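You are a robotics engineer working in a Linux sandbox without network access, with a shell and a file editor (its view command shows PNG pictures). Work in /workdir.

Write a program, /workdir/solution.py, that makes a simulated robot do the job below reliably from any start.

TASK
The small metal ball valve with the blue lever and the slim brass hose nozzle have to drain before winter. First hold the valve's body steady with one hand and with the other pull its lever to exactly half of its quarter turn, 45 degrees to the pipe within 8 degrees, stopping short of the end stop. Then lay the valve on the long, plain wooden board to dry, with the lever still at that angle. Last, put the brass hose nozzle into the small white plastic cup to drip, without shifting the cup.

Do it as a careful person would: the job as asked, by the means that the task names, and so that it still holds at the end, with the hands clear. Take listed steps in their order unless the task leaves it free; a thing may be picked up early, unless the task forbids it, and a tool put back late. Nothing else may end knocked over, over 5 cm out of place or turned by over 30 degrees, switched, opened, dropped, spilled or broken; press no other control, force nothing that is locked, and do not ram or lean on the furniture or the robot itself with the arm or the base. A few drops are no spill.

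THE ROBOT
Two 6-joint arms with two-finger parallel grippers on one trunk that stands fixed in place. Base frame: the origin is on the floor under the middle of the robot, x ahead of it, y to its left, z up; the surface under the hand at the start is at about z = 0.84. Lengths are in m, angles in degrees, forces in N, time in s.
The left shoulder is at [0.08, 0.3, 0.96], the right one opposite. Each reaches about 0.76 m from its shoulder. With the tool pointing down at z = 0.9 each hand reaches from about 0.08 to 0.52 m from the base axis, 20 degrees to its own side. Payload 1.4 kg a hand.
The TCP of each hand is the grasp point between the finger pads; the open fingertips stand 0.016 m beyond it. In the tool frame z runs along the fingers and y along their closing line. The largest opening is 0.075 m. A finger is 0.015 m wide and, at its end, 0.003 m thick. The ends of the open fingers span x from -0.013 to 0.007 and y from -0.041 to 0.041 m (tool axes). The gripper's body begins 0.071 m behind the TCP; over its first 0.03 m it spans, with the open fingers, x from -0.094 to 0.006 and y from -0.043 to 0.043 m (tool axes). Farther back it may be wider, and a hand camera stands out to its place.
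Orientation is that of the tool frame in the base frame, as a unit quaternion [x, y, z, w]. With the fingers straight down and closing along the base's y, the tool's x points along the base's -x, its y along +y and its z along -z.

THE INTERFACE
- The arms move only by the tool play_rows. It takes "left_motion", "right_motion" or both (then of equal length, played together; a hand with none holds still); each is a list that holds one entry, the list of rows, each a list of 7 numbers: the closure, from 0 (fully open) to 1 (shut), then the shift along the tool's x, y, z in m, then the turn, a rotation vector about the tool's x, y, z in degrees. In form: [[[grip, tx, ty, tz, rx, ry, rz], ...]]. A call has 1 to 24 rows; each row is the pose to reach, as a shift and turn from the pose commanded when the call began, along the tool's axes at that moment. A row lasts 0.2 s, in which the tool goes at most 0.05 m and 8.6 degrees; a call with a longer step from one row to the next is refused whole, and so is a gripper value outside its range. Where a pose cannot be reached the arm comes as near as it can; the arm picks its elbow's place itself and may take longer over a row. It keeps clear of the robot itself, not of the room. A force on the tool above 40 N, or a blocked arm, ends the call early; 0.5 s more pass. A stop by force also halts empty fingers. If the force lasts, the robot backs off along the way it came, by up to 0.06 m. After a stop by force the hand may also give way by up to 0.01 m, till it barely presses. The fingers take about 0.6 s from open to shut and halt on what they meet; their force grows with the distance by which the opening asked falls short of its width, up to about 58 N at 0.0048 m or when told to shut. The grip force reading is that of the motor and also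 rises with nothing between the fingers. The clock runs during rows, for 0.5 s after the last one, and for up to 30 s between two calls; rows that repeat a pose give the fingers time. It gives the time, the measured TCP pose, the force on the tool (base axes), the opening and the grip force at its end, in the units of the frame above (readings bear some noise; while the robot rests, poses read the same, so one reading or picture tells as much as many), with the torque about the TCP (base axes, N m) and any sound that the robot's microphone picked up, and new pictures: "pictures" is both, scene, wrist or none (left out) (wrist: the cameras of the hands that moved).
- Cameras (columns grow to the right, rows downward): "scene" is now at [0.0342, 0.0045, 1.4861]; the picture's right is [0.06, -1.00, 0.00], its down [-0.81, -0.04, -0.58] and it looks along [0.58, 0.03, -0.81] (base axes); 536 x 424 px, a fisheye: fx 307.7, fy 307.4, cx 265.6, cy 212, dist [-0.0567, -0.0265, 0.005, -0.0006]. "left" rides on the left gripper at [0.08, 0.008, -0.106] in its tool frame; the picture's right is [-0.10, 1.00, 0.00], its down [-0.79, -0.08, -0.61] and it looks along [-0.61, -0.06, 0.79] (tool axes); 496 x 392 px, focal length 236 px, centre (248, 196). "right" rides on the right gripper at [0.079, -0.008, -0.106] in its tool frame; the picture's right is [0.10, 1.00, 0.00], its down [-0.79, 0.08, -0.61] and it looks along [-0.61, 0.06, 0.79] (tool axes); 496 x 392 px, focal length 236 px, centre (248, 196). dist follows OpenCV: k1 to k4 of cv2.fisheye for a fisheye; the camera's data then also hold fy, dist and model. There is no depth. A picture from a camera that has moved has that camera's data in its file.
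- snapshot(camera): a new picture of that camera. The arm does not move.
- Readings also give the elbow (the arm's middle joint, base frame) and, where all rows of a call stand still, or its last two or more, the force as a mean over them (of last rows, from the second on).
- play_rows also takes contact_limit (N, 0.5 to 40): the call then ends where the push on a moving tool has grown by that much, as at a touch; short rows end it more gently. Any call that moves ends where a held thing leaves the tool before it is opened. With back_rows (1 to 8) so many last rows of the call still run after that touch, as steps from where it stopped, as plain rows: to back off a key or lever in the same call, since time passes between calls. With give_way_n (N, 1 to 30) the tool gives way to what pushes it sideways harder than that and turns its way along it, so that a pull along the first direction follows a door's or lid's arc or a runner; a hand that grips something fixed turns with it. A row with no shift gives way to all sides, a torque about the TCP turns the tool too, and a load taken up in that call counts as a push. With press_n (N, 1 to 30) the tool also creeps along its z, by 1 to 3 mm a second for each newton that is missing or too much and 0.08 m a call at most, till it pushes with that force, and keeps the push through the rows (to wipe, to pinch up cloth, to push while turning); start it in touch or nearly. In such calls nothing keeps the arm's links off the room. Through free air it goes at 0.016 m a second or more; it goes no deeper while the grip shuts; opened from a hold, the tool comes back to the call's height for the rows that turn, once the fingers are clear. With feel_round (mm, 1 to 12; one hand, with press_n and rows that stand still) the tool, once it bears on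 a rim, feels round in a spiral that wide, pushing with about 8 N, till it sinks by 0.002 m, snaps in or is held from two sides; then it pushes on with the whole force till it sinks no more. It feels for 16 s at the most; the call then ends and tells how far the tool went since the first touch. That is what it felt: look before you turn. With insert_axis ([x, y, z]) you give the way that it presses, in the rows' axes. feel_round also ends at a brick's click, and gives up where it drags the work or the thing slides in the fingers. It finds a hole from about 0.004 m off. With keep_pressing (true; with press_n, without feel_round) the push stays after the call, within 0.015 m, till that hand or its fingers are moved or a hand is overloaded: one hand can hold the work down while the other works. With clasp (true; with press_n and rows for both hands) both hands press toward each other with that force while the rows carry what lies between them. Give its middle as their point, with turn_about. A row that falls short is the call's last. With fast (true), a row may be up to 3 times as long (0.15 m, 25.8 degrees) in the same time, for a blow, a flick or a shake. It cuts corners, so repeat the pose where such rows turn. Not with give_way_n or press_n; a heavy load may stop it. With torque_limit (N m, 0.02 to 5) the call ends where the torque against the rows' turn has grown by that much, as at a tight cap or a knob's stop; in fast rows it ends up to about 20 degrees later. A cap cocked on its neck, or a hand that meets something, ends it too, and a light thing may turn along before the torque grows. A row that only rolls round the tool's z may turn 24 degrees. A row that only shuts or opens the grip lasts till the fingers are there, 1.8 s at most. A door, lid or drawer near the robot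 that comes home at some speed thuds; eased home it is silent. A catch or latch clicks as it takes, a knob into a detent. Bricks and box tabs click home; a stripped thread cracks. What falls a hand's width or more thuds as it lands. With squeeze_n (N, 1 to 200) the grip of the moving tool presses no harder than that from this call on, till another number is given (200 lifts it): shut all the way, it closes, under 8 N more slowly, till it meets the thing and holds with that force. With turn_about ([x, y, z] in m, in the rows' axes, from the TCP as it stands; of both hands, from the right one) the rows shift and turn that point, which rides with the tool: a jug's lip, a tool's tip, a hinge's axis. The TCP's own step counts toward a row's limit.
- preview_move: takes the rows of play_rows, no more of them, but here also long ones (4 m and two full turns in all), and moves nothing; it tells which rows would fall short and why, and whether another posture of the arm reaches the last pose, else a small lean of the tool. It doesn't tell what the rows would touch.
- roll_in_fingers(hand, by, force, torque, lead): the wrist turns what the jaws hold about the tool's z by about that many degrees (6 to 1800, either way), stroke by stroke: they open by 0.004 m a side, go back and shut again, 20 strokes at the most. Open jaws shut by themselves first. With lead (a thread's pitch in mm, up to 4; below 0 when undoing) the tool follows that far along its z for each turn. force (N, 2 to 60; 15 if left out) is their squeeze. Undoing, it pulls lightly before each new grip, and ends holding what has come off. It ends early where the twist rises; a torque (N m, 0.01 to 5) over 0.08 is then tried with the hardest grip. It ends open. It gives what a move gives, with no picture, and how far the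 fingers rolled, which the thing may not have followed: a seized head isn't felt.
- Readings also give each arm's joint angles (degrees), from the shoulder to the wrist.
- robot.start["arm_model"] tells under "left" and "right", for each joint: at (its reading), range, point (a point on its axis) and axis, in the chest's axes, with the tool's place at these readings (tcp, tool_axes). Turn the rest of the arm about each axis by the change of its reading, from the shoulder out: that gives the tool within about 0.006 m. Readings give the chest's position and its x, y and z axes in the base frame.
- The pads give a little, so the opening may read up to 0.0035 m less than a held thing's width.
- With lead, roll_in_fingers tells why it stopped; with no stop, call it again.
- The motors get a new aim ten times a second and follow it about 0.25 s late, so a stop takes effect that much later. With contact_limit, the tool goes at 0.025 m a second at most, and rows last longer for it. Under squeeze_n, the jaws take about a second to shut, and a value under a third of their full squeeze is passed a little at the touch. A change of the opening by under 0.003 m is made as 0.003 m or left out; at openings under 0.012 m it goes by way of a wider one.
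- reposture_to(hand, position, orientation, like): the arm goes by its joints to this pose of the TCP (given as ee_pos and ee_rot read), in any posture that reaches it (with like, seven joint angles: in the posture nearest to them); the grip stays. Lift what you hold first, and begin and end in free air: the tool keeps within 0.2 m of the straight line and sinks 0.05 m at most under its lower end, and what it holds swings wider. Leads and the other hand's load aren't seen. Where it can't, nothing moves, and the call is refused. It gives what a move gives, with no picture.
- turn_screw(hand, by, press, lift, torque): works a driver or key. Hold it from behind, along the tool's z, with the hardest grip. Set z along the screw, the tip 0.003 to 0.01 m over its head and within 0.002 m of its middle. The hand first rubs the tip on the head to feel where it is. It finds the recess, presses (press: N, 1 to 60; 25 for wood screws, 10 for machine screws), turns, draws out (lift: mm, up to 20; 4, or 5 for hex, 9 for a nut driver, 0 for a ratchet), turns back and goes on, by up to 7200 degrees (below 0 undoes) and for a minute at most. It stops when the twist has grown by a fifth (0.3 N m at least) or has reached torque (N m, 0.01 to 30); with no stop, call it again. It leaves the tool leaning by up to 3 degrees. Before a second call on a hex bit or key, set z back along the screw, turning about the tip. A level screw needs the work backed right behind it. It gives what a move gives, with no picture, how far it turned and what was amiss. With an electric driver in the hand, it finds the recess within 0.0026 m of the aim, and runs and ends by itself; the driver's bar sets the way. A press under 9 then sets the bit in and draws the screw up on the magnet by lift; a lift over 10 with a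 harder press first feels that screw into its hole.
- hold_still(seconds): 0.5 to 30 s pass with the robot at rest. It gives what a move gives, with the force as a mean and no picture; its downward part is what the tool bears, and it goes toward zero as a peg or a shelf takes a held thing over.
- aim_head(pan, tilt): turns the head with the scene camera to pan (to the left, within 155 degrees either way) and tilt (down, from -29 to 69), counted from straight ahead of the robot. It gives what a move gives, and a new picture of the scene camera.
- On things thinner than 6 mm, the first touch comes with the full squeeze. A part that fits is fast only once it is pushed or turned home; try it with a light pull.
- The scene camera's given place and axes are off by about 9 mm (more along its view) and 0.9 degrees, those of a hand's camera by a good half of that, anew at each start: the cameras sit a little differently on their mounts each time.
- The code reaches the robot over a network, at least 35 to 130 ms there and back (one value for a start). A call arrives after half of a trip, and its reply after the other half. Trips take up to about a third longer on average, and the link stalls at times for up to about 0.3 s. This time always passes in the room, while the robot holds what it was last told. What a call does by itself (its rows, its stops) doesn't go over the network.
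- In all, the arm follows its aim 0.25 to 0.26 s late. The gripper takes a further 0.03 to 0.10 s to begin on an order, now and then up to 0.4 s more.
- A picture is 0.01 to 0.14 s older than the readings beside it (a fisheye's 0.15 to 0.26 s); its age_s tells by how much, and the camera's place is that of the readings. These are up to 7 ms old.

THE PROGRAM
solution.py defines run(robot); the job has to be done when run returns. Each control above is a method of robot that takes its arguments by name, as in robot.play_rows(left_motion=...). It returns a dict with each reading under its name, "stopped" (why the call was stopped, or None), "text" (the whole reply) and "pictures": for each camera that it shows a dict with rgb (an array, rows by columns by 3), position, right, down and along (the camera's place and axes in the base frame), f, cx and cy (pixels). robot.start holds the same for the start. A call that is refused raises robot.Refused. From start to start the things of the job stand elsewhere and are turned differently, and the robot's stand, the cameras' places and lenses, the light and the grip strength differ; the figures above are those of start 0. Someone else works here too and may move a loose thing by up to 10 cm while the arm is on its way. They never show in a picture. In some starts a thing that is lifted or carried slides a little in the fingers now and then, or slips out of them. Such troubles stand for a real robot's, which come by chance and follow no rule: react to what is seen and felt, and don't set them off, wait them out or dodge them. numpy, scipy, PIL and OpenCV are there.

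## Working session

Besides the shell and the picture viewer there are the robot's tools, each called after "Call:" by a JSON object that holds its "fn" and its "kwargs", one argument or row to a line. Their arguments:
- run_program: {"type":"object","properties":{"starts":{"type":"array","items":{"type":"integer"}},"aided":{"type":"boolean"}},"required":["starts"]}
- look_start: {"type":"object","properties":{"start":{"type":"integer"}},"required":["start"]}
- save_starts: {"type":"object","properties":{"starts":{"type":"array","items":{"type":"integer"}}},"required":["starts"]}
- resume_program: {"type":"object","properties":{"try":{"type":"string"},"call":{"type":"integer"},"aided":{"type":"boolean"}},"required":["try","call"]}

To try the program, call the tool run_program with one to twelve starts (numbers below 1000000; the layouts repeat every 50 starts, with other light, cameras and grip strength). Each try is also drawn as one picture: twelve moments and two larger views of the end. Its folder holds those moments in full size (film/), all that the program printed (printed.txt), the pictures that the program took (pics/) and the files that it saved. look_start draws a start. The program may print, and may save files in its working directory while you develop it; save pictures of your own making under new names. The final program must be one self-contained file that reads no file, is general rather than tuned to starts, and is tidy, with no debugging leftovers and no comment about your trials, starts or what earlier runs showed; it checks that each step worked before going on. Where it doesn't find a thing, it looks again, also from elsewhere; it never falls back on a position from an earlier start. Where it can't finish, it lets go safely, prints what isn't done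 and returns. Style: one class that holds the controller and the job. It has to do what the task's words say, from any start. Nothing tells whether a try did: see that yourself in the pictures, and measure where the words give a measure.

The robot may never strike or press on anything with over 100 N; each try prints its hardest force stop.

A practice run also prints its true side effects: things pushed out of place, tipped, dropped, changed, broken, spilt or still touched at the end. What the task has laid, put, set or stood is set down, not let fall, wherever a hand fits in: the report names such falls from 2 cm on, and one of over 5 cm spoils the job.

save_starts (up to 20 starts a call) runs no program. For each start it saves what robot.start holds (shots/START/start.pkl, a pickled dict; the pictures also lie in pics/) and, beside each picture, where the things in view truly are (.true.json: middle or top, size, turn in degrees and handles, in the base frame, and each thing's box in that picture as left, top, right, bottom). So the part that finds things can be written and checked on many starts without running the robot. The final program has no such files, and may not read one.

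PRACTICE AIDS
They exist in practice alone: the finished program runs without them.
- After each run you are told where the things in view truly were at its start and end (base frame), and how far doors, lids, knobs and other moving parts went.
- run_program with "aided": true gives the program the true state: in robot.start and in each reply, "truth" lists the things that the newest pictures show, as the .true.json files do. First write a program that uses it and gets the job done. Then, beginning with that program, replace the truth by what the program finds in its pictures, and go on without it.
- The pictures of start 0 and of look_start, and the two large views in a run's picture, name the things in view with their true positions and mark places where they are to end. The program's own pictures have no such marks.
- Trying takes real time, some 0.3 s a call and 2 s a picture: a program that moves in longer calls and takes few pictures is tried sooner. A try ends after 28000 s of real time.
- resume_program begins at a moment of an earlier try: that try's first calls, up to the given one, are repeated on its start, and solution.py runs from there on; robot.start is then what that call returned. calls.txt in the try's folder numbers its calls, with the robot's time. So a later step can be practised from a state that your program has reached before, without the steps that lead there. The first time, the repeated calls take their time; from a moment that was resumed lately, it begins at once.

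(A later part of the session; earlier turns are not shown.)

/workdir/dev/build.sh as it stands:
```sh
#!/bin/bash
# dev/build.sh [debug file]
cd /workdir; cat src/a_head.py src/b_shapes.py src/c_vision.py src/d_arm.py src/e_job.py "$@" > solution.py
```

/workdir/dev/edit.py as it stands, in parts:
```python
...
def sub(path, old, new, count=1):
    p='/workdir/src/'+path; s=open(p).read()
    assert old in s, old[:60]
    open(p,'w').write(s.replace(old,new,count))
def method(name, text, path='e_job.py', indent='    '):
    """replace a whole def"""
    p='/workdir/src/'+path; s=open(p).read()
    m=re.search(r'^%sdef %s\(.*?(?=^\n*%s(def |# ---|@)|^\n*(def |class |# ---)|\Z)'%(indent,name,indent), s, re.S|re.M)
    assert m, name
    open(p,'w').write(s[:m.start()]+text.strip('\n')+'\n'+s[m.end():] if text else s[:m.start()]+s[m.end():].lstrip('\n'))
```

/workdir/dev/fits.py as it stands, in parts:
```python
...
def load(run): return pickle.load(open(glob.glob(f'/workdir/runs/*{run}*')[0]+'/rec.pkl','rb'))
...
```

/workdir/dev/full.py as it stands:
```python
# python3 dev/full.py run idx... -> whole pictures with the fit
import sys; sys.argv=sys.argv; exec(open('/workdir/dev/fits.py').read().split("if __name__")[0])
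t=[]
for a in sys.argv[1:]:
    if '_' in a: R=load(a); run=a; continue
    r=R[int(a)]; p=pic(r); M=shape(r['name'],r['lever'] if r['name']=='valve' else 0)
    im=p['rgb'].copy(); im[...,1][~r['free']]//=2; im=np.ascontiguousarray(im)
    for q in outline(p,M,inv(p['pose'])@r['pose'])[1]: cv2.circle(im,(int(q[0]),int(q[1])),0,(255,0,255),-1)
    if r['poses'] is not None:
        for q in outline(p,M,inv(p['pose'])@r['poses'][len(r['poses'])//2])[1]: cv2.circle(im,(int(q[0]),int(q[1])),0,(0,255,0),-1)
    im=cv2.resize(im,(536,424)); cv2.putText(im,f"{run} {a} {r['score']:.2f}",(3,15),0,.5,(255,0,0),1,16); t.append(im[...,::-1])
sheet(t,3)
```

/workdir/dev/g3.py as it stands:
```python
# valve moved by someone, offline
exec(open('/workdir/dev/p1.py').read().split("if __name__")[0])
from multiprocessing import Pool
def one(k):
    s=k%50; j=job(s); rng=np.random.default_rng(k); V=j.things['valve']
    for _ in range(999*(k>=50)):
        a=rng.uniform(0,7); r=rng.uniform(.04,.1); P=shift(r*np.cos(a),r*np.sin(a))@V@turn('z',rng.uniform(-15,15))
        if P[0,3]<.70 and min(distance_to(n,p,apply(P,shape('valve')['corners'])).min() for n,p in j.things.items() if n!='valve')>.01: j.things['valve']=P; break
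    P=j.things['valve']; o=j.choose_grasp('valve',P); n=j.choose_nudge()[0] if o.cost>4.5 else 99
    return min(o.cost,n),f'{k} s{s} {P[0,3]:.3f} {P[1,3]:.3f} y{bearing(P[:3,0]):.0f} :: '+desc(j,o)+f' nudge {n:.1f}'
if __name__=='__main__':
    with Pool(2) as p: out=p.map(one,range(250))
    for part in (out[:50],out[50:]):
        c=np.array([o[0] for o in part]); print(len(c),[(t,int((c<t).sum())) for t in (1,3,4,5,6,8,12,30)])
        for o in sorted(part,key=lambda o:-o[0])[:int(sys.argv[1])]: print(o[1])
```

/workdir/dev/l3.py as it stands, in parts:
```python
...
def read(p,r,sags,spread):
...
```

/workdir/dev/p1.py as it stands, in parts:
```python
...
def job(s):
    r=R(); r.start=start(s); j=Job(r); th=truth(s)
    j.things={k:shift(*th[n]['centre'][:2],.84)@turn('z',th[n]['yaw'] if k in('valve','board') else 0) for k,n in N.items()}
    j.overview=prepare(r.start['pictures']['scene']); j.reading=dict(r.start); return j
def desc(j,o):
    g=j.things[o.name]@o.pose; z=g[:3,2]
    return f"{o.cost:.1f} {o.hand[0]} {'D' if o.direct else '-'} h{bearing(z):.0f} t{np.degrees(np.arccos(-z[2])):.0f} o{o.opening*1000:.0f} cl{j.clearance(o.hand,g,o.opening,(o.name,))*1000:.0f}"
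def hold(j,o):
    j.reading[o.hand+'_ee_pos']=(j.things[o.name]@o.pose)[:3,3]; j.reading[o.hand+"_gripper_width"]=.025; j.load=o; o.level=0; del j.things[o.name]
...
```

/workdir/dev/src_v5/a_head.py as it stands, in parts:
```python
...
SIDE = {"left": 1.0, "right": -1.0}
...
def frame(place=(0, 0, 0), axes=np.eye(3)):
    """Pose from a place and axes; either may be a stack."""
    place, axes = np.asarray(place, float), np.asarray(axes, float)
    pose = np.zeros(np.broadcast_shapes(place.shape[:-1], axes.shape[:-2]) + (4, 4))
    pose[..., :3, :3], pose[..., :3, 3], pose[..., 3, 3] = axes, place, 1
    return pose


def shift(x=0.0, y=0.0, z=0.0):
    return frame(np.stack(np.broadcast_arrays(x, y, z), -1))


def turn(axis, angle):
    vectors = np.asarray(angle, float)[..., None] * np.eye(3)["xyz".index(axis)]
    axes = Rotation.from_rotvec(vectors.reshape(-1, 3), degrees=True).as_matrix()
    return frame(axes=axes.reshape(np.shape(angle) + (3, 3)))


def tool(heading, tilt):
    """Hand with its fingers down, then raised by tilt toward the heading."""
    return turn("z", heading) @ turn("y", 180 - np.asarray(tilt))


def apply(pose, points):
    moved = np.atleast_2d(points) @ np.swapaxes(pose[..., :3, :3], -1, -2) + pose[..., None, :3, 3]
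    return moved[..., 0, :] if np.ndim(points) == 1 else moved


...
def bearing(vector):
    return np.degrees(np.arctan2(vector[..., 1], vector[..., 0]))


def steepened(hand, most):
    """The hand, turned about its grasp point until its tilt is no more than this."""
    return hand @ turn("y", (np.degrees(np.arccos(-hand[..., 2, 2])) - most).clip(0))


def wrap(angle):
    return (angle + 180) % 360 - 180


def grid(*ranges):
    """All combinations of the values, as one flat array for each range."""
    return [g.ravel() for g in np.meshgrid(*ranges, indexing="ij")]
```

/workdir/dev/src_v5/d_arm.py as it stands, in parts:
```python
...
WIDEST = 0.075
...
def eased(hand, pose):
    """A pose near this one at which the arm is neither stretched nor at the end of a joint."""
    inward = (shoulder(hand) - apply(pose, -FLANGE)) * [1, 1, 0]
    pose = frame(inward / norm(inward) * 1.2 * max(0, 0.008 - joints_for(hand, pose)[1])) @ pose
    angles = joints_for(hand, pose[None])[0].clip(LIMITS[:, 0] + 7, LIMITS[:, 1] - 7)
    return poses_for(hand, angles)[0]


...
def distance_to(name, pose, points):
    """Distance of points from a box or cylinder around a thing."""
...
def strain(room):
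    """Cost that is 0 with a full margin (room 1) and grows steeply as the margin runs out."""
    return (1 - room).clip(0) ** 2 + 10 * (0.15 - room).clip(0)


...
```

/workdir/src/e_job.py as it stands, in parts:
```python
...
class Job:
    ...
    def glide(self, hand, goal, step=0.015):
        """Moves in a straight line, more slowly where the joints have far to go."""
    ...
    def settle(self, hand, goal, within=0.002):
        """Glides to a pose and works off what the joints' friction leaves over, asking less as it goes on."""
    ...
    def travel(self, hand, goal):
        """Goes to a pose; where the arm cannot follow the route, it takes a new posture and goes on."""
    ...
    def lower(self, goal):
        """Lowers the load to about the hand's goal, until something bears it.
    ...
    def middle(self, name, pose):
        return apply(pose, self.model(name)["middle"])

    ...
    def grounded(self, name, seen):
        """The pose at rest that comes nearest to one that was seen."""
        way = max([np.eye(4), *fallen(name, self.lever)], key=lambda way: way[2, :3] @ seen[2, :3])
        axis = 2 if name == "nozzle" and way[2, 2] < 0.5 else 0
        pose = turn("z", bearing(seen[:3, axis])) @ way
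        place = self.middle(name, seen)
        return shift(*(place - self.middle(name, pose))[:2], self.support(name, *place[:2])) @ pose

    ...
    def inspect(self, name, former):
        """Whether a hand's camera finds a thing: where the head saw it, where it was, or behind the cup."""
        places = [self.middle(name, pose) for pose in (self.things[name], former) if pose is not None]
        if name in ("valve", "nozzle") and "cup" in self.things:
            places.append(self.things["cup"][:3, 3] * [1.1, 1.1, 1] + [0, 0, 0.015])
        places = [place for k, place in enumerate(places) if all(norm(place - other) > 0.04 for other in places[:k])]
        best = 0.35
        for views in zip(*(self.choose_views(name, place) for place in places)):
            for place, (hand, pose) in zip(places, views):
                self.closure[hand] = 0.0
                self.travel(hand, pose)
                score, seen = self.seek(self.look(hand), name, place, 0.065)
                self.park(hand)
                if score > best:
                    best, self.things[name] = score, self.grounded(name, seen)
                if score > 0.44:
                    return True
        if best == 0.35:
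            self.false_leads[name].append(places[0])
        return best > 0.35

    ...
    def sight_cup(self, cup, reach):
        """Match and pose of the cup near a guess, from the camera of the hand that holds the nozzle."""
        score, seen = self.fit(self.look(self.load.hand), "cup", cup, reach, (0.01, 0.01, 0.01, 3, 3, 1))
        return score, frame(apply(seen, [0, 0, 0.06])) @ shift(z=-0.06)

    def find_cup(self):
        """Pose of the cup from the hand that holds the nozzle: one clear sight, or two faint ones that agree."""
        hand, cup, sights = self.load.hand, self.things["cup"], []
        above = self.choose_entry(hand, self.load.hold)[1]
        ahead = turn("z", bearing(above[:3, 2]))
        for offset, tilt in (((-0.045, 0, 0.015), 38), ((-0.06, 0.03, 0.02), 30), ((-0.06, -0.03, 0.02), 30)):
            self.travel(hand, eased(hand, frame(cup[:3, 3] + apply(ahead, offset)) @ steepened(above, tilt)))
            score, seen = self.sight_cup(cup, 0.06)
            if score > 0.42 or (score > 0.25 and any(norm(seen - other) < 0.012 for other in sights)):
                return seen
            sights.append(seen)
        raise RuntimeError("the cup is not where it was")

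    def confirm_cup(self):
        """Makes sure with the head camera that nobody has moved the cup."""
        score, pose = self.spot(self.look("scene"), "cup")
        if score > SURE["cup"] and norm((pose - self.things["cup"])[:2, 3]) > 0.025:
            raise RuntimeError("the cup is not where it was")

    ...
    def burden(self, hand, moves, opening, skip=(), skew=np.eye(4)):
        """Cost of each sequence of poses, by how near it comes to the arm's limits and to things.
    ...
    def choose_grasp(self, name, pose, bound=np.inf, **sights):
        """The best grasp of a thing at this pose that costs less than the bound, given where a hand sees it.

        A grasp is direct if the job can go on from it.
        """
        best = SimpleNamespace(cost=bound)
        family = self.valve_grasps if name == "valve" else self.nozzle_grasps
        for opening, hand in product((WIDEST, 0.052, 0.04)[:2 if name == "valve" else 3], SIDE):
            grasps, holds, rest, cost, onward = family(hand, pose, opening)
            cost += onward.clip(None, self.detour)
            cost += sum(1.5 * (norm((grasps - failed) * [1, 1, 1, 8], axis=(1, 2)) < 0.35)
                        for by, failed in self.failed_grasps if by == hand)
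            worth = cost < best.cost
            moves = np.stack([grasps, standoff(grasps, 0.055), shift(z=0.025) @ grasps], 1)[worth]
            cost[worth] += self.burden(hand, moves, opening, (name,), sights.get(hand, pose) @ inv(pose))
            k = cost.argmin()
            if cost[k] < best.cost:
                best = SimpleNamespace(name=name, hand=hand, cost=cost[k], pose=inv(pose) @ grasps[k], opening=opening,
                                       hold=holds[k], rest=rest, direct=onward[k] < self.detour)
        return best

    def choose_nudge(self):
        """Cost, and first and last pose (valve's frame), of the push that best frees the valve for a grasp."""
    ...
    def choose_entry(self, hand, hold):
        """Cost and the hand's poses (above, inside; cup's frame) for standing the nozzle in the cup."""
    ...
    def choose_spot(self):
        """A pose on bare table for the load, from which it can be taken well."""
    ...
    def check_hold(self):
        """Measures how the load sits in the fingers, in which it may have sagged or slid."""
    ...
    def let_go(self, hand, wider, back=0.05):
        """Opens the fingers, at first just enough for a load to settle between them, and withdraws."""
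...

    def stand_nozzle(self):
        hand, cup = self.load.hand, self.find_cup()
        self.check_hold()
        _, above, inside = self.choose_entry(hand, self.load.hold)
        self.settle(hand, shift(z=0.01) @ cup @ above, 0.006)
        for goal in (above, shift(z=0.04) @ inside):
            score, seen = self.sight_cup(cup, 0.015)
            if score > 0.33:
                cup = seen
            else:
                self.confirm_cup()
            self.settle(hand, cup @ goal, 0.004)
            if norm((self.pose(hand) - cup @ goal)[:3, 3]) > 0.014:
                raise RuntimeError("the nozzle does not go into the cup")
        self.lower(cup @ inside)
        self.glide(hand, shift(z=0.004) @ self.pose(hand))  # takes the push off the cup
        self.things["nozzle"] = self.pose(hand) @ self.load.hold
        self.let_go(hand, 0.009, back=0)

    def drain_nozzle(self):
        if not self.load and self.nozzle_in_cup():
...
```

```bash
cd /workdir && sed -n 148,192p runs/034_start32/log.txt | grep -v head_err | cut -c1-150; echo ....; sed -n 278,316p runs/034_start40/log.txt | cut -c1-140
```

```text
    choose_grasp <nozzle left c1.09 o40 D [0 0 63|140 55 180]>
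    travel l [568 129 977|140 55 -180] miss [-2, 5, 3] clear 67 #85
    fit29 nozzle 0.52 [635 82 835|0 0 2] d [14, -4, -5]
    fit30 nozzle 0.52 [635 82 835|0 0 2] d [14, -4, -5]
    = find [635 82 835|0 0 2]
    choose_grasp <nozzle left c1.09 o40 D [0 0 63|140 55 -180]>
    > take <nozzle left c1.09 o40 D [0 0 63|140 55 -180]> [635 82 835|0 0 2] t=158 #86
      travel l [605 105 943|138 53 177] miss [-1, -2, 2] clear 20 #87
      fit31 nozzle 0.52 [633 84 837|0 1 3] d [-1, 1, 2]
      settle l [619 93 916|138 52 177] miss [0, 0, 0] clear 4 #89
      fit32 nozzle 0.51 [631 86 840|0 0 3] d [-3, 2, 3]
      settle l [632 83 903|138 53 177] miss [-1, 0, -1] clear 3 #91
      fit33 nozzle 0.52 [631 85 840|0 -1 1] d [-1, 1, 1]
      settle l [630 84 903|138 55 178] miss [1, -2, -2] clear 3 #92
         TRUE hose nozzle ([0.63, 0.086, 0.883], -110.0, 0)
      grip l 0.0169
      grip l 0.0159
      ~ STOP stopped in row 7 (left hand): the held thing left the tool; the commanded pose is now the measured one
         TRUE hose nozzle ([0.62, 0.087, 0.883], -120.0, 0)
      ! drain_nozzle/pick/take: RuntimeError('the nozzle slipped')
> recover t=170 #95
  grip l 0.04
  travel l [330 360 1030|180 10 180] miss [2, 2, 2] clear 174 #99
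> drain_nozzle t=178 #99
  > nozzle_in_cup t=178 #99
    > survey cup t=178 #99
      fit34 cup 0.73 [600 14 840|0 0 0] d [10, 14, 0]
    board[449 104 840|78 0 0] cup[600 14 840|0 0 0] valve[452 108 860|81 0 0] nozzle[634 83 840|-1 0 0]
  = nozzle_in_cup False
  > survey nozzle cup t=180 #101
    fit35 nozzle 0.51 [620 85 840|0 0 0] d [-50, 245, 0]
    fit36 cup 0.72 [600 14 840|0 0 0] d [10, 14, 0]
  board[449 104 840|78 0 0] cup[600 14 840|0 0 0] valve[452 108 860|81 0 0] nozzle[620 85 840|0 0 0]
  > pick nozzle t=181 #103
    choose_grasp <nozzle right c1.33 o75 D [0 0 63|-120 65 -180]>
    travel r [581 19 964|-120 65 -180] miss [0, -5, 1] clear 46 #104
    fit37 nozzle 0.19 [629 120 856|0 0 0] d [9, 34, 16]
    fit38 nozzle 0.19 [632 126 854|0 -1 1] d [12, 40, 0]
    ! drain_nozzle/pick/find: RuntimeError('the nozzle is not where it was')
> recover t=187 #105
  grip r 0.0746
....
      settle l [593 -85 899|164 59 173] miss [0, 0, 2] clear 19 #168
         TRUE hose nozzle ([0.586, -0.086, 0.883], -103.0, 2)
      grip l 0.0163
      grip l 0.016
         TRUE hose nozzle ([0.582, -0.082, 0.917], -103.0, 2)
      fit49 nozzle 0.52 [587 -77 873|0 0 3] d [-3, 0, 0]
      hold [3 -1 63|168 59 178] 0.016
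  > stand_nozzle t=267 #172
       TRUE hose nozzle ([0.598, 0.168, 0.988], -111.0, 22)
    travel l [612 169 1004|158 38 179] miss [-1, -2, -2] clear 64 #173
       TRUE hose nozzle ([0.598, 0.168, 0.989], -111.0, 22)
    fit50 cup 0.32 [639 170 817|0 0 4] d [-46, 20, -23]
       TRUE hose nozzle ([0.56, 0.206, 0.998], -111.0, 29)
    travel l [576 206 1009|159 30 179] miss [-1, -2, 2] clear 78 #175
    fit51 cup 0.37 [713 76 872|0 0 0] d [28, -72, 32]
       TRUE hose nozzle ([0.55, 0.163, 1.003], -111.0, 29)
    travel l [565 155 1009|159 30 179] miss [0, 4, 7] clear 51 #177
    fit52 cup 0.36 [671 147 835|0 1 3] d [-13, -2, -5]
    ! drain_nozzle/stand_nozzle/find_cup: RuntimeError('the cup is not where it was')
> recover t=275 #178
> drain_nozzle t=276 #179
  > survey nozzle cup t=276 #179
       TRUE hose nozzle ([0.584, -0.083, 0.964], -103.0, 1)
    travel l [593 -85 982|164 60 173] miss [-1, 2, 1] clear 79 #180
    fit53 cup 0.59 [686 150 840|0 0 0] d [16, -10, 0]
  board[497 98 840|103 0 0] cup[686 150 840|0 0 0] valve[502 105 860|58 0 0]
  > stand_nozzle t=281 #182
       TRUE hose nozzle ([0.597, 0.17, 0.986], -111.0, 21)
    travel l [613 172 1004|158 38 179] miss [-2, -2, -5] clear 63 #183
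    fit54 cup 0.30 [639 170 815|0 -1 3] d [-47, 18, -25]
       TRUE hose nozzle ([0.565, 0.209, 0.989], -111.0, 29)
    travel l [576 209 1009|159 30 179] miss [4, -2, -8] clear 78 #185
    fit55 cup 0.32 [711 80 870|0 0 0] d [25, -71, 30]
       TRUE hose nozzle ([0.551, 0.164, 0.992], -111.0, 30)
    travel l [566 157 1009|159 30 179] miss [0, 3, -4] clear 42 #187
    fit56 cup 0.35 [671 146 835|0 1 3] d [-15, -5, -5]
    ! drain_nozzle/stand_nozzle/find_cup: RuntimeError('the cup is not where it was')
> recover t=290 #188
     TRUE hose nozzle ([0.585, -0.086, 0.949], -103.0, 2)
```

```bash
cd /workdir && python3 dev/full.py 034_start40 50 51 52 034_start32 37 && for d in runs/034*; do echo -n "$d: "; grep -B2 "= find_cup" $d/log.txt | grep fit | cut -c1-70 | tr '\n' ' '; grep -A22 "= find_cup" $d/log.txt | grep "^    fit.* cup" | cut -c10-70 | tr '\n' ' '; echo; done; sed -n 316,330p runs/034_start40/log.txt | cut -c1-120; tail -75 runs/034_start40/log.txt | grep "cup" | head -20 | cut -c1-120
```

```text
runs/034_start14: 
runs/034_start32:     fit50 cup 0.55 [595 14 844|0 -1 0] d [-8, 1, 4]  cup 0.17 [602 16 842|0 -1 0] d [7, 2, -2]  cup 0.43 [601 15 842|0 -1 0] d [6, 1, -2] 
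runs/034_start40:     fit68 cup 0.44 [671 146 835|0 0 3] d [-14, -2, -5]  cup 0.11 [676 149 834|0 1 2] d [5, 4, -1]  cup 0.12 [677 148 834|0 0 2] d [5, 4, -1] 
runs/034_start51:     fit27 cup 0.55 [616 84 844|0 -2 1] d [-4, -6, 4]  cup 0.11 [625 86 843|0 -4 2] d [9, 2, -1]  cup 0.15 [625 86 844|0 -4 0] d [9, 2, 0] 
runs/034_start63: 
runs/034_start69:     fit28 cup 0.57 [554 145 836|0 3 2] d [-15, 4, -4]  cup 0.37 [553 140 837|0 3 1] d [-3, -4, 1]  cup 0.39 [553 139 837|0 3 1] d [-1, 0, 0] 
runs/034_start70:     fit37 cup 0.61 [617 174 845|0 1 -1] d [-8, 2, 5]  cup 0.10 [613 183 851|0 2 2] d [-3, 8, 6]  cup 0.27 [617 169 844|0 1 -2] d [0, -4, -1] 
runs/034_start72:     fit40 cup 0.43 [693 -3 846|0 -1 1] d [14, 3, 6]  cup 0.21 [696 2 845|0 0 1] d [5, 5, -2]  cup 0.55 [697 2 844|0 0 1] d [6, 5, -3] 
     TRUE hose nozzle ([0.585, -0.086, 0.949], -103.0, 2)
  travel l [593 -85 952|164 60 173] miss [0, 1, 16] clear 64 #190
  > lower [593 -85 902|164 60 173] t=296 #190
    . [594.1, -85.9, 934.9]
       TRUE hose nozzle ([0.586, -0.088, 0.917], -103.0, 2)
    . [593.6, -86.2, 919.0]
       TRUE hose nozzle ([0.586, -0.087, 0.9], -103.0, 2)
    . [592.4, -85.7, 909.5]
       TRUE hose nozzle ([0.585, -0.087, 0.891], -103.0, 2)
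    . [593.3, -84.5, 904.8]
       TRUE hose nozzle ([0.585, -0.086, 0.887], -103.0, 2)
    . [593.8, -85.1, 901.5]
       TRUE hose nozzle ([0.586, -0.087, 0.883], -103.0, 2)
    . [595.4, -86.3, 901.0]
       TRUE hose nozzle ([0.588, -0.088, 0.883], -103.0, 2)
    fit66 cup 0.41 [672 149 835|0 1 3] d [-12, 1, -5]
    fit67 cup 0.19 [744 157 857|0 1 -1] d [59, 11, 16]
    fit68 cup 0.44 [671 146 835|0 0 3] d [-14, -2, -5]
    = find_cup [671 143 835|0 0 0]
    fit70 cup 0.11 [676 149 834|0 1 2] d [5, 4, -1]
    > confirm_cup t=353 #232
      fit71 cup 0.64 [685 146 840|0 0 0] d [15, -13, 0]
    fit72 cup 0.12 [677 148 834|0 0 2] d [5, 4, -1]
    > confirm_cup t=354 #235
      fit73 cup 0.63 [685 146 840|0 0 0] d [15, -13, 0]
  > nozzle_in_cup t=367 #247
    > survey cup t=367 #247
      fit74 cup 0.42 [684 147 841|0 0 0] d [14, -12, 1]
      fit75 cup 0.51 [679 147 840|0 0 0] d [10, -13, 0]
    board[497 97 840|103 0 0] cup[680 147 840|0 0 0] valve[502 104 860|58 0 0] nozzle[674 144 838|-20 4 1]
  = nozzle_in_cup True
```

View /workdir/pics/m.png

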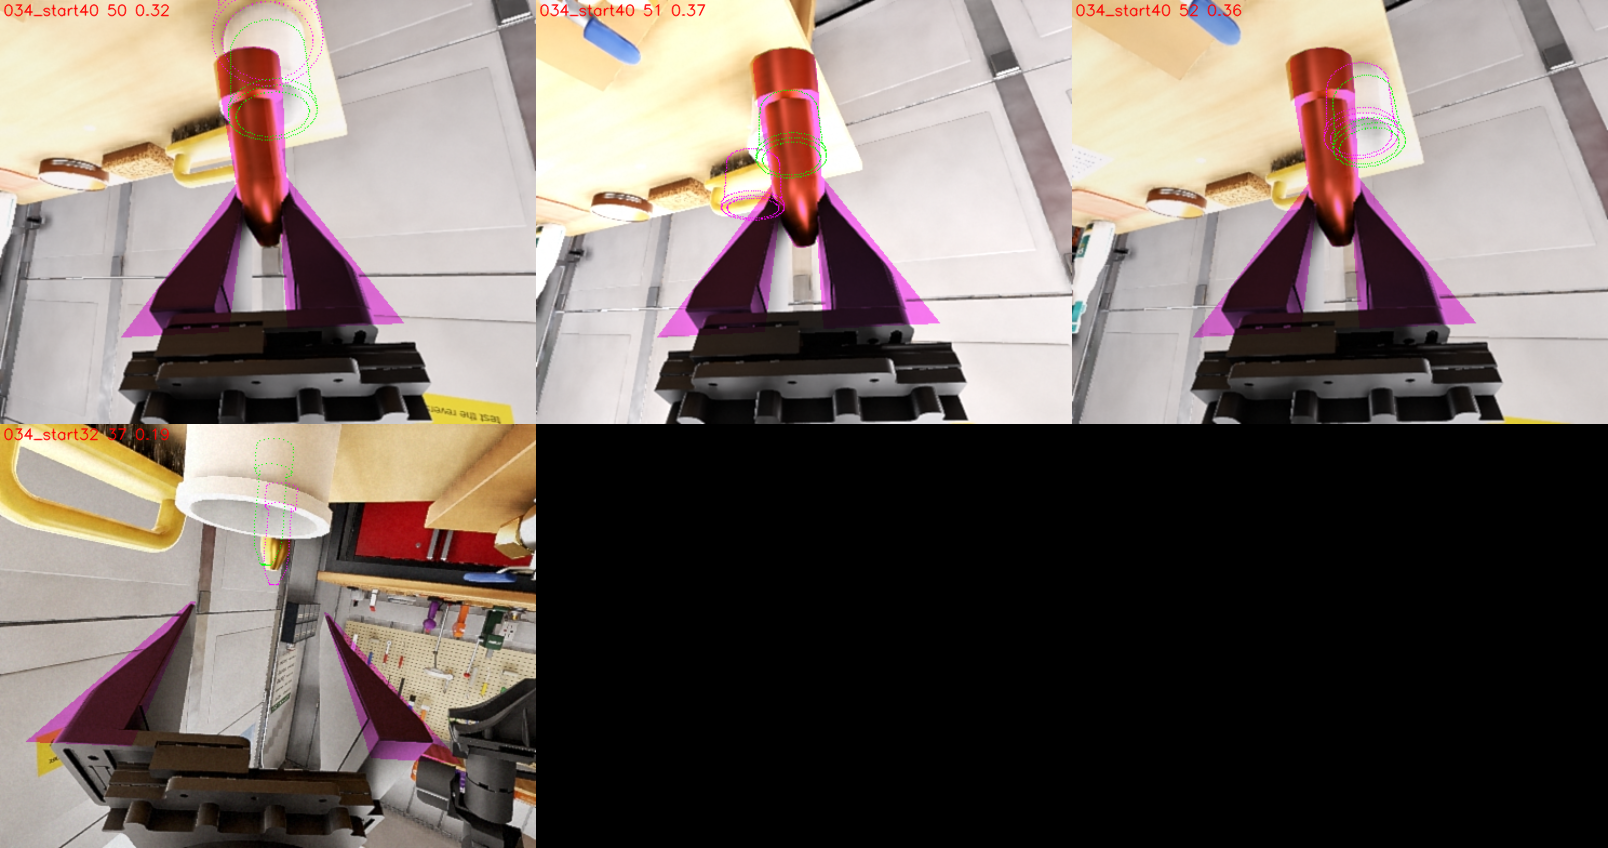

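```bash
cd /workdir && cat > /tmp/e.py <<'EOF'
import sys; sys.path.insert(0,'/workdir/dev')
from edit import *
method('choose_views','''
    def blockage(self, name, eyes, place):
        """Cost of each viewpoint, by how near other things stand to its line of sight to a place."""
        rays = place + np.linspace(0.15, 0.7, 8)[:, None] * (eyes - place)[:, None]
        return sum(strain(distance_to(other, pose, rays).min(-1) / 0.03)
                   for other, pose in self.things.items() if other not in (name, "board"))

    def choose_views(self, name, place):
        """Two hands and poses for seeing a place from above, past the other things and from different sides."""
        side, slant, roll = grid(range(0, 360, 20), (20, 35, 50), range(0, 360, 30))
        cameras = frame(place) @ tool(side, slant) @ turn("z", roll) @ shift(0, 0.05, -0.24)
        poses = np.array([cameras @ inv(self.mount[hand]) for hand in SIDE])
        cost = np.array([self.burden(hand, each[:, None], WIDEST) for hand, each in zip(SIDE, poses)])
        cost += self.blockage(name, cameras[:, :3, 3], place) + slant / 50 + abs(wrap(roll - 90)) / 300
        for _ in range(2):
            by, k = np.unravel_index(cost.argmin(), cost.shape)
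            yield list(SIDE)[by], poses[by, k]
            cost += 2 * (norm((cameras - cameras[k])[:, :3, 3], axis=1) < 0.12)

    def choose_cup_views(self):
        """Poses near the entry from which the loaded hand sees the whole cup, on either side of the nozzle."""
        hand, cup, views = self.load.hand, self.things["cup"][:3, 3], []
        above = self.choose_entry(hand, self.load.hold)[1]
        for aside in (-0.055, 0.055):
            back, tilt = grid(np.arange(0.03, 0.15, 0.015), (30, 36, 42, 48))
            places = cup + apply(turn("z", bearing(above[:3, 2])) @ shift(-back, aside), [0, 0, 0.015])
            poses = frame(places) @ steepened(above, tilt)
            foot = apply(inv(poses @ self.mount[hand]), cup)
            cost = self.burden(hand, poses[:, None], 0.02) + strain((foot[:, 1] / foot[:, 2] + 0.8) / 0.25) + 5 * back
            views.append((cost.min(), poses[cost.argmin()]))
        return [pose for _, pose in sorted(views, key=lambda view: view[0])]
''')
method('find_cup','''
    def find_cup(self):
        """Pose of the cup from the hand that holds the nozzle: one clear sight, or two faint ones that agree."""
        sights = []
        for view in self.choose_cup_views():
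            self.travel(self.load.hand, eased(self.load.hand, view))
            score, seen = self.sight_cup(self.things["cup"], 0.06)
            if score > 0.42 or (score > 0.25 and any(norm(seen - other) < 0.018 for other in sights)):
                return seen
            sights.append(seen)
        raise RuntimeError("the cup is not where it was")
''')
method('stand_nozzle','''
    def stand_nozzle(self):
        hand, cup = self.load.hand, self.find_cup()
        self.check_hold()
        _, above, inside = self.choose_entry(hand, self.load.hold)
        self.settle(hand, cup @ frame([0, 0, 0.012] - above[:3, 2] * [0.055, 0.055, 0]) @ above, 0.008)
        for goal in (shift(z=0.005) @ above, above, shift(z=0.04) @ inside):
            score, seen = self.sight_cup(cup, 0.015)
            if score > 0.25:
                cup = seen
            else:
                self.confirm_cup()
            self.settle(hand, cup @ goal, 0.004)
            if norm((self.pose(hand) - cup @ goal)[:3, 3]) > 0.014:
                raise RuntimeError("the nozzle does not go into the cup")
        self.lower(cup @ inside)
        self.glide(hand, shift(z=0.004) @ self.pose(hand))  # takes the push off the cup
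        self.things["nozzle"] = self.pose(hand) @ self.load.hold
        self.let_go(hand, 0.009, back=0)
''')
sub('e_job.py','''            cost[worth] += self.burden(hand, moves, opening, (name,), sights.get(hand, pose) @ inv(pose))
''','''            cost[worth] += self.burden(hand, moves, opening, (name,), sights.get(hand, pose) @ inv(pose))
            cost[worth] += self.blockage(name, apply(moves[:, 1], self.mount[hand][:3, 3]), self.middle(name, pose)) / 2
''')
EOF
python3 /tmp/e.py
cat > /tmp/t.py <<'EOF'
exec(open('/workdir/dev/p1.py').read().split("if __name__")[0])
from multiprocessing import Pool
def one(s):
    j=job(s); j.things['valve']=j.things['board']@shift(z=.02); out=f'{s:2d} '
    for k in range(3):
        o=j.choose_grasp('nozzle',j.things['nozzle']); out+=desc(j,o); hold(j,o)
        if o.direct: break
        j.detour+=3; sp=j.choose_spot(); j.things['nozzle']=j.grounded('nozzle',sp); j.load=None; out+=' > '
    cup=j.things['cup'][:3,3]
    for v in j.choose_cup_views():
        f=apply(inv(v@j.mount[o.hand]),cup); out+=f' | b{j.burden(o.hand,v[None,None],.02)[0]:.1f} d{np.hypot(*(v[:2,3]-cup[:2]))*1000:.0f} t{np.degrees(np.arccos(-v[2,2])):.0f} f{f[0]/f[2]:.2f},{f[1]/f[2]:.2f}'
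    return out
if __name__=='__main__':
    with Pool(2) as p: print('\n'.join(p.map(one,range(50))))
    j=job(13); j.things['valve']=shift(.648,.062,.84)@turn('z',-92); print(desc(j,j.choose_grasp('valve',j.things['valve'])),j.choose_nudge()[0])
EOF
export OMP_NUM_THREADS=1 OPENBLAS_NUM_THREADS=1; time python3 /tmp/t.py | cut -c1-130;  python3 dev/g3.py 2
```

```text
 0 0.0 l D h0 t50 o75 cl23 | b0.0 d71 t30 f0.22,-0.60 | b0.0 d119 t42 f-0.21,-0.52
 1 4.2 r D h30 t70 o75 cl2 | b0.0 d115 t42 f-0.20,-0.57 | b0.0 d129 t48 f0.22,-0.57
 2 0.2 l D h-80 t60 o75 cl25 | b0.0 d105 t42 f-0.24,-0.56 | b0.0 d105 t42 f0.20,-0.61
 3 0.0 l D h-70 t50 o75 cl29 | b0.0 d71 t30 f0.22,-0.60 | b2.5 d119 t48 f-0.24,-0.61
 4 0.9 r D h20 t65 o75 cl13 | b0.0 d105 t42 f-0.20,-0.61 | b0.1 d119 t42 f0.22,-0.52
 5 0.0 l D h10 t50 o75 cl27 | b0.0 d71 t30 f0.21,-0.60 | b0.1 d93 t42 f-0.25,-0.60
 6 0.5 l D h-50 t55 o75 cl17 | b0.0 d93 t42 f-0.25,-0.61 | b0.0 d105 t42 f0.21,-0.61
 7 0.0 l D h-10 t50 o75 cl29 | b0.0 d71 t30 f0.22,-0.60 | b0.2 d119 t48 f-0.23,-0.60
 8 0.2 l D h-70 t60 o75 cl25 | b0.0 d105 t36 f0.20,-0.53 | b0.4 d146 t48 f-0.20,-0.54
 9 0.0 l D h-70 t50 o75 cl28 | b0.0 d93 t30 f0.20,-0.49 | b0.0 d93 t42 f-0.25,-0.61
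10 0.8 l D h-10 t55 o75 cl10 | b0.0 d93 t36 f0.21,-0.58 | b0.0 d119 t48 f-0.24,-0.61
11 0.0 l D h10 t50 o75 cl33 | b0.0 d71 t30 f0.22,-0.60 | b0.0 d81 t36 f-0.25,-0.58
12 0.0 l D h-10 t50 o75 cl29 | b0.0 d81 t30 f0.21,-0.55 | b0.0 d105 t42 f-0.23,-0.56
13 0.5 l D h-20 t60 o75 cl15 | b0.0 d105 t42 f-0.23,-0.56 | b0.0 d105 t42 f0.20,-0.61
14 0.0 l D h0 t55 o75 cl24 | b0.0 d71 t30 f0.22,-0.60 | b0.1 d119 t48 f-0.23,-0.61
15 0.9 l D h-70 t40 o75 cl14 | b0.0 d71 t30 f0.22,-0.60 | b0.0 d81 t30 f-0.23,-0.50
16 0.5 l D h-30 t55 o75 cl13 | b0.1 d81 t30 f0.21,-0.55 | b0.0 d132 t48 f-0.22,-0.57
17 0.0 l D h-20 t55 o75 cl37 | b0.0 d71 t30 f0.22,-0.60 | b0.1 d132 t48 f-0.22,-0.56
18 0.3 l D h-40 t60 o75 cl19 | b0.0 d71 t30 f0.22,-0.60 | b0.0 d119 t42 f-0.22,-0.52
19 0.0 l D h-10 t50 o75 cl29 | b0.0 d71 t30 f0.22,-0.60 | b0.0 d105 t42 f-0.23,-0.56
20 3.0 r - h10 t55 o75 cl37 > 0.0 l D h-60 t50 o75 cl49 | b0.0 d81 t30 f0.21,-0.54 | b0.0 d93 t42 f-0.25,-0.61
21 0.0 l D h-40 t50 o75 cl30 | b0.0 d71 t30 f0.21,-0.60 | b0.0 d119 t48 f-0.24,-0.60
22 0.9 r D h20 t60 o75 cl25 | b0.0 d125 t48 f0.23,-0.59 | b0.0 d139 t42 f-0.19,-0.51
23 0.0 l D h-40 t50 o75 cl26 | b0.0 d81 t30 f0.21,-0.55 | b0.1 d105 t42 f-0.23,-0.56
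24 0.8 l D h-30 t65 o75 cl13 | b0.0 d79 t30 f0.21,-0.56 | b0.0 d79 t36 f-0.25,-0.59
25 1.3 l D h-30 t65 o75 cl9 | b0.0 d102 t42 f-0.24,-0.57 | b0.0 d102 t42 f0.21,-0.62
26 0.0 l D h-80 t45 o75 cl25 | b0.0 d71 t30 f0.22,-0.61 | b0.0 d81 t36 f-0.25,-0.58
27 0.0 r D h0 t50 o75 cl45 | b0.0 d93 t36 f0.23,-0.53 | b0.0 d93 t36 f-0.20,-0.58
28 0.0 l D h-70 t50 o75 cl29 | b0.0 d81 t36 f-0.25,-0.58 | b0.0 d93 t36 f0.21,-0.58
29 0.0 l D h10 t50 o75 cl29 | b0.0 d71 t30 f0.22,-0.60 | b0.0 d119 t42 f-0.22,-0.52
30 0.5 l D h-50 t60 o75 cl25 | b0.0 d93 t36 f0.21,-0.57 | b0.0 d132 t48 f-0.22,-0.56
31 0.1 l D h-50 t45 o75 cl21 | b0.0 d71 t30 f0.22,-0.60 | b0.0 d93 t42 f-0.25,-0.60
32 0.9 l D h-40 t55 o40 cl15 | b0.0 d81 t36 f-0.25,-0.57 | b0.0 d132 t42 f0.19,-0.53
33 0.3 r D h20 t60 o75 cl25 | b0.0 d109 t42 f-0.20,-0.59 | b0.0 d122 t42 f0.21,-0.51
34 0.6 l D h0 t45 o75 cl16 | b0.0 d71 t30 f0.21,-0.60 | b0.0 d93 t42 f-0.26,-0.60
35 0.1 l D h-30 t50 o75 cl18 | b0.0 d71 t30 f0.22,-0.60 | b0.0 d93 t42 f-0.25,-0.61
36 0.0 l D h-50 t50 o75 cl31 | b0.0 d93 t36 f-0.23,-0.52 | b0.0 d93 t36 f0.21,-0.57
37 1.1 r D h30 t60 o40 cl13 | b0.0 d105 t42 f0.24,-0.56 | b0.0 d105 t42 f-0.20,-0.61
38 0.0 r D h90 t55 o75 cl25 | b0.0 d93 t36 f-0.21,-0.57 | b0.0 d119 t48 f0.23,-0.60
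39 0.0 l D h-70 t50 o75 cl25 | b0.0 d71 t30 f0.21,-0.60 | b1.0 d105 t48 f-0.26,-0.64
40 3.1 r - h20 t60 o75 cl25 > 0.1 l D h-60 t55 o75 cl37 | b0.0 d93 t42 f-0.25,-0.61 | b0.0 d105 t36 f0.20,-0.53
41 0.5 l D h-50 t50 o52 cl21 | b0.0 d96 t42 f-0.24,-0.60 | b0.0 d109 t36 f0.20,-0.52
42 0.7 r D h50 t60 o40 cl21 | b0.0 d93 t42 f0.25,-0.60 | b0.0 d93 t36 f-0.21,-0.57
43 0.0 l D h-50 t55 o75 cl37 | b0.0 d93 t36 f0.21,-0.58 | b0.0 d93 t42 f-0.25,-0.61
44 0.3 l D h-10 t55 o75 cl17 | b0.0 d81 t30 f0.21,-0.55 | b0.3 d146 t48 f-0.20,-0.54
45 0.2 l D h-50 t60 o75 cl19 | b0.0 d71 t30 f0.22,-0.60 | b0.0 d119 t48 f-0.23,-0.60
46 0.1 l D h-20 t60 o75 cl25 | b0.0 d93 t36 f0.21,-0.57 | b41.0 d146 t48 f-0.20,-0.53
47 0.0 r D h60 t55 o75 cl35 | b0.0 d81 t36 f0.24,-0.57 | b0.0 d105 t42 f-0.21,-0.61
48 0.9 l D h-30 t65 o75 cl13 | b0.0 d79 t30 f0.21,-0.56 | b0.1 d142 t48 f-0.21,-0.54
49 0.0 l D h-40 t50 o75 cl30 | b0.0 d71 t30 f0.22,-0.60 | b0.3 d132 t48 f-0.22,-0.57
11.1 l - h-57 t52 o75 cl-0 8.0476253714095
50 [(1, 21), (3, 28), (4, 48), (5, 49), (6, 49), (8, 49), (12, 49), (30, 50)]
13 s13 0.678 0.009 y-97 :: 13.5 r - h48 t52 o75 cl2 nudge 13.8
22 s22 0.645 -0.135 y-68 :: 16.2 r D h-33 t52 o75 cl-9 nudge 5.0
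200 [(1, 73), (3, 95), (4, 177), (5, 186), (6, 192), (8, 199), (12, 200), (30, 200)]
218 s18 0.676 -0.098 y103 :: 56.2 r D h68 t52 o75 cl2 nudge 8.2
95 s45 0.606 0.005 y-75 :: 7.5 l - h-55 t40 o75 cl1 nudge 7.5
real	0m6.176s
user	0m8.905s
sys	0m0.616s
```

```bash
cd /workdir && dev/build.sh dev/dbg.py && rm -rf dev/src_v5 && cp -r src dev/src_v5
```

```text
(no output)
```

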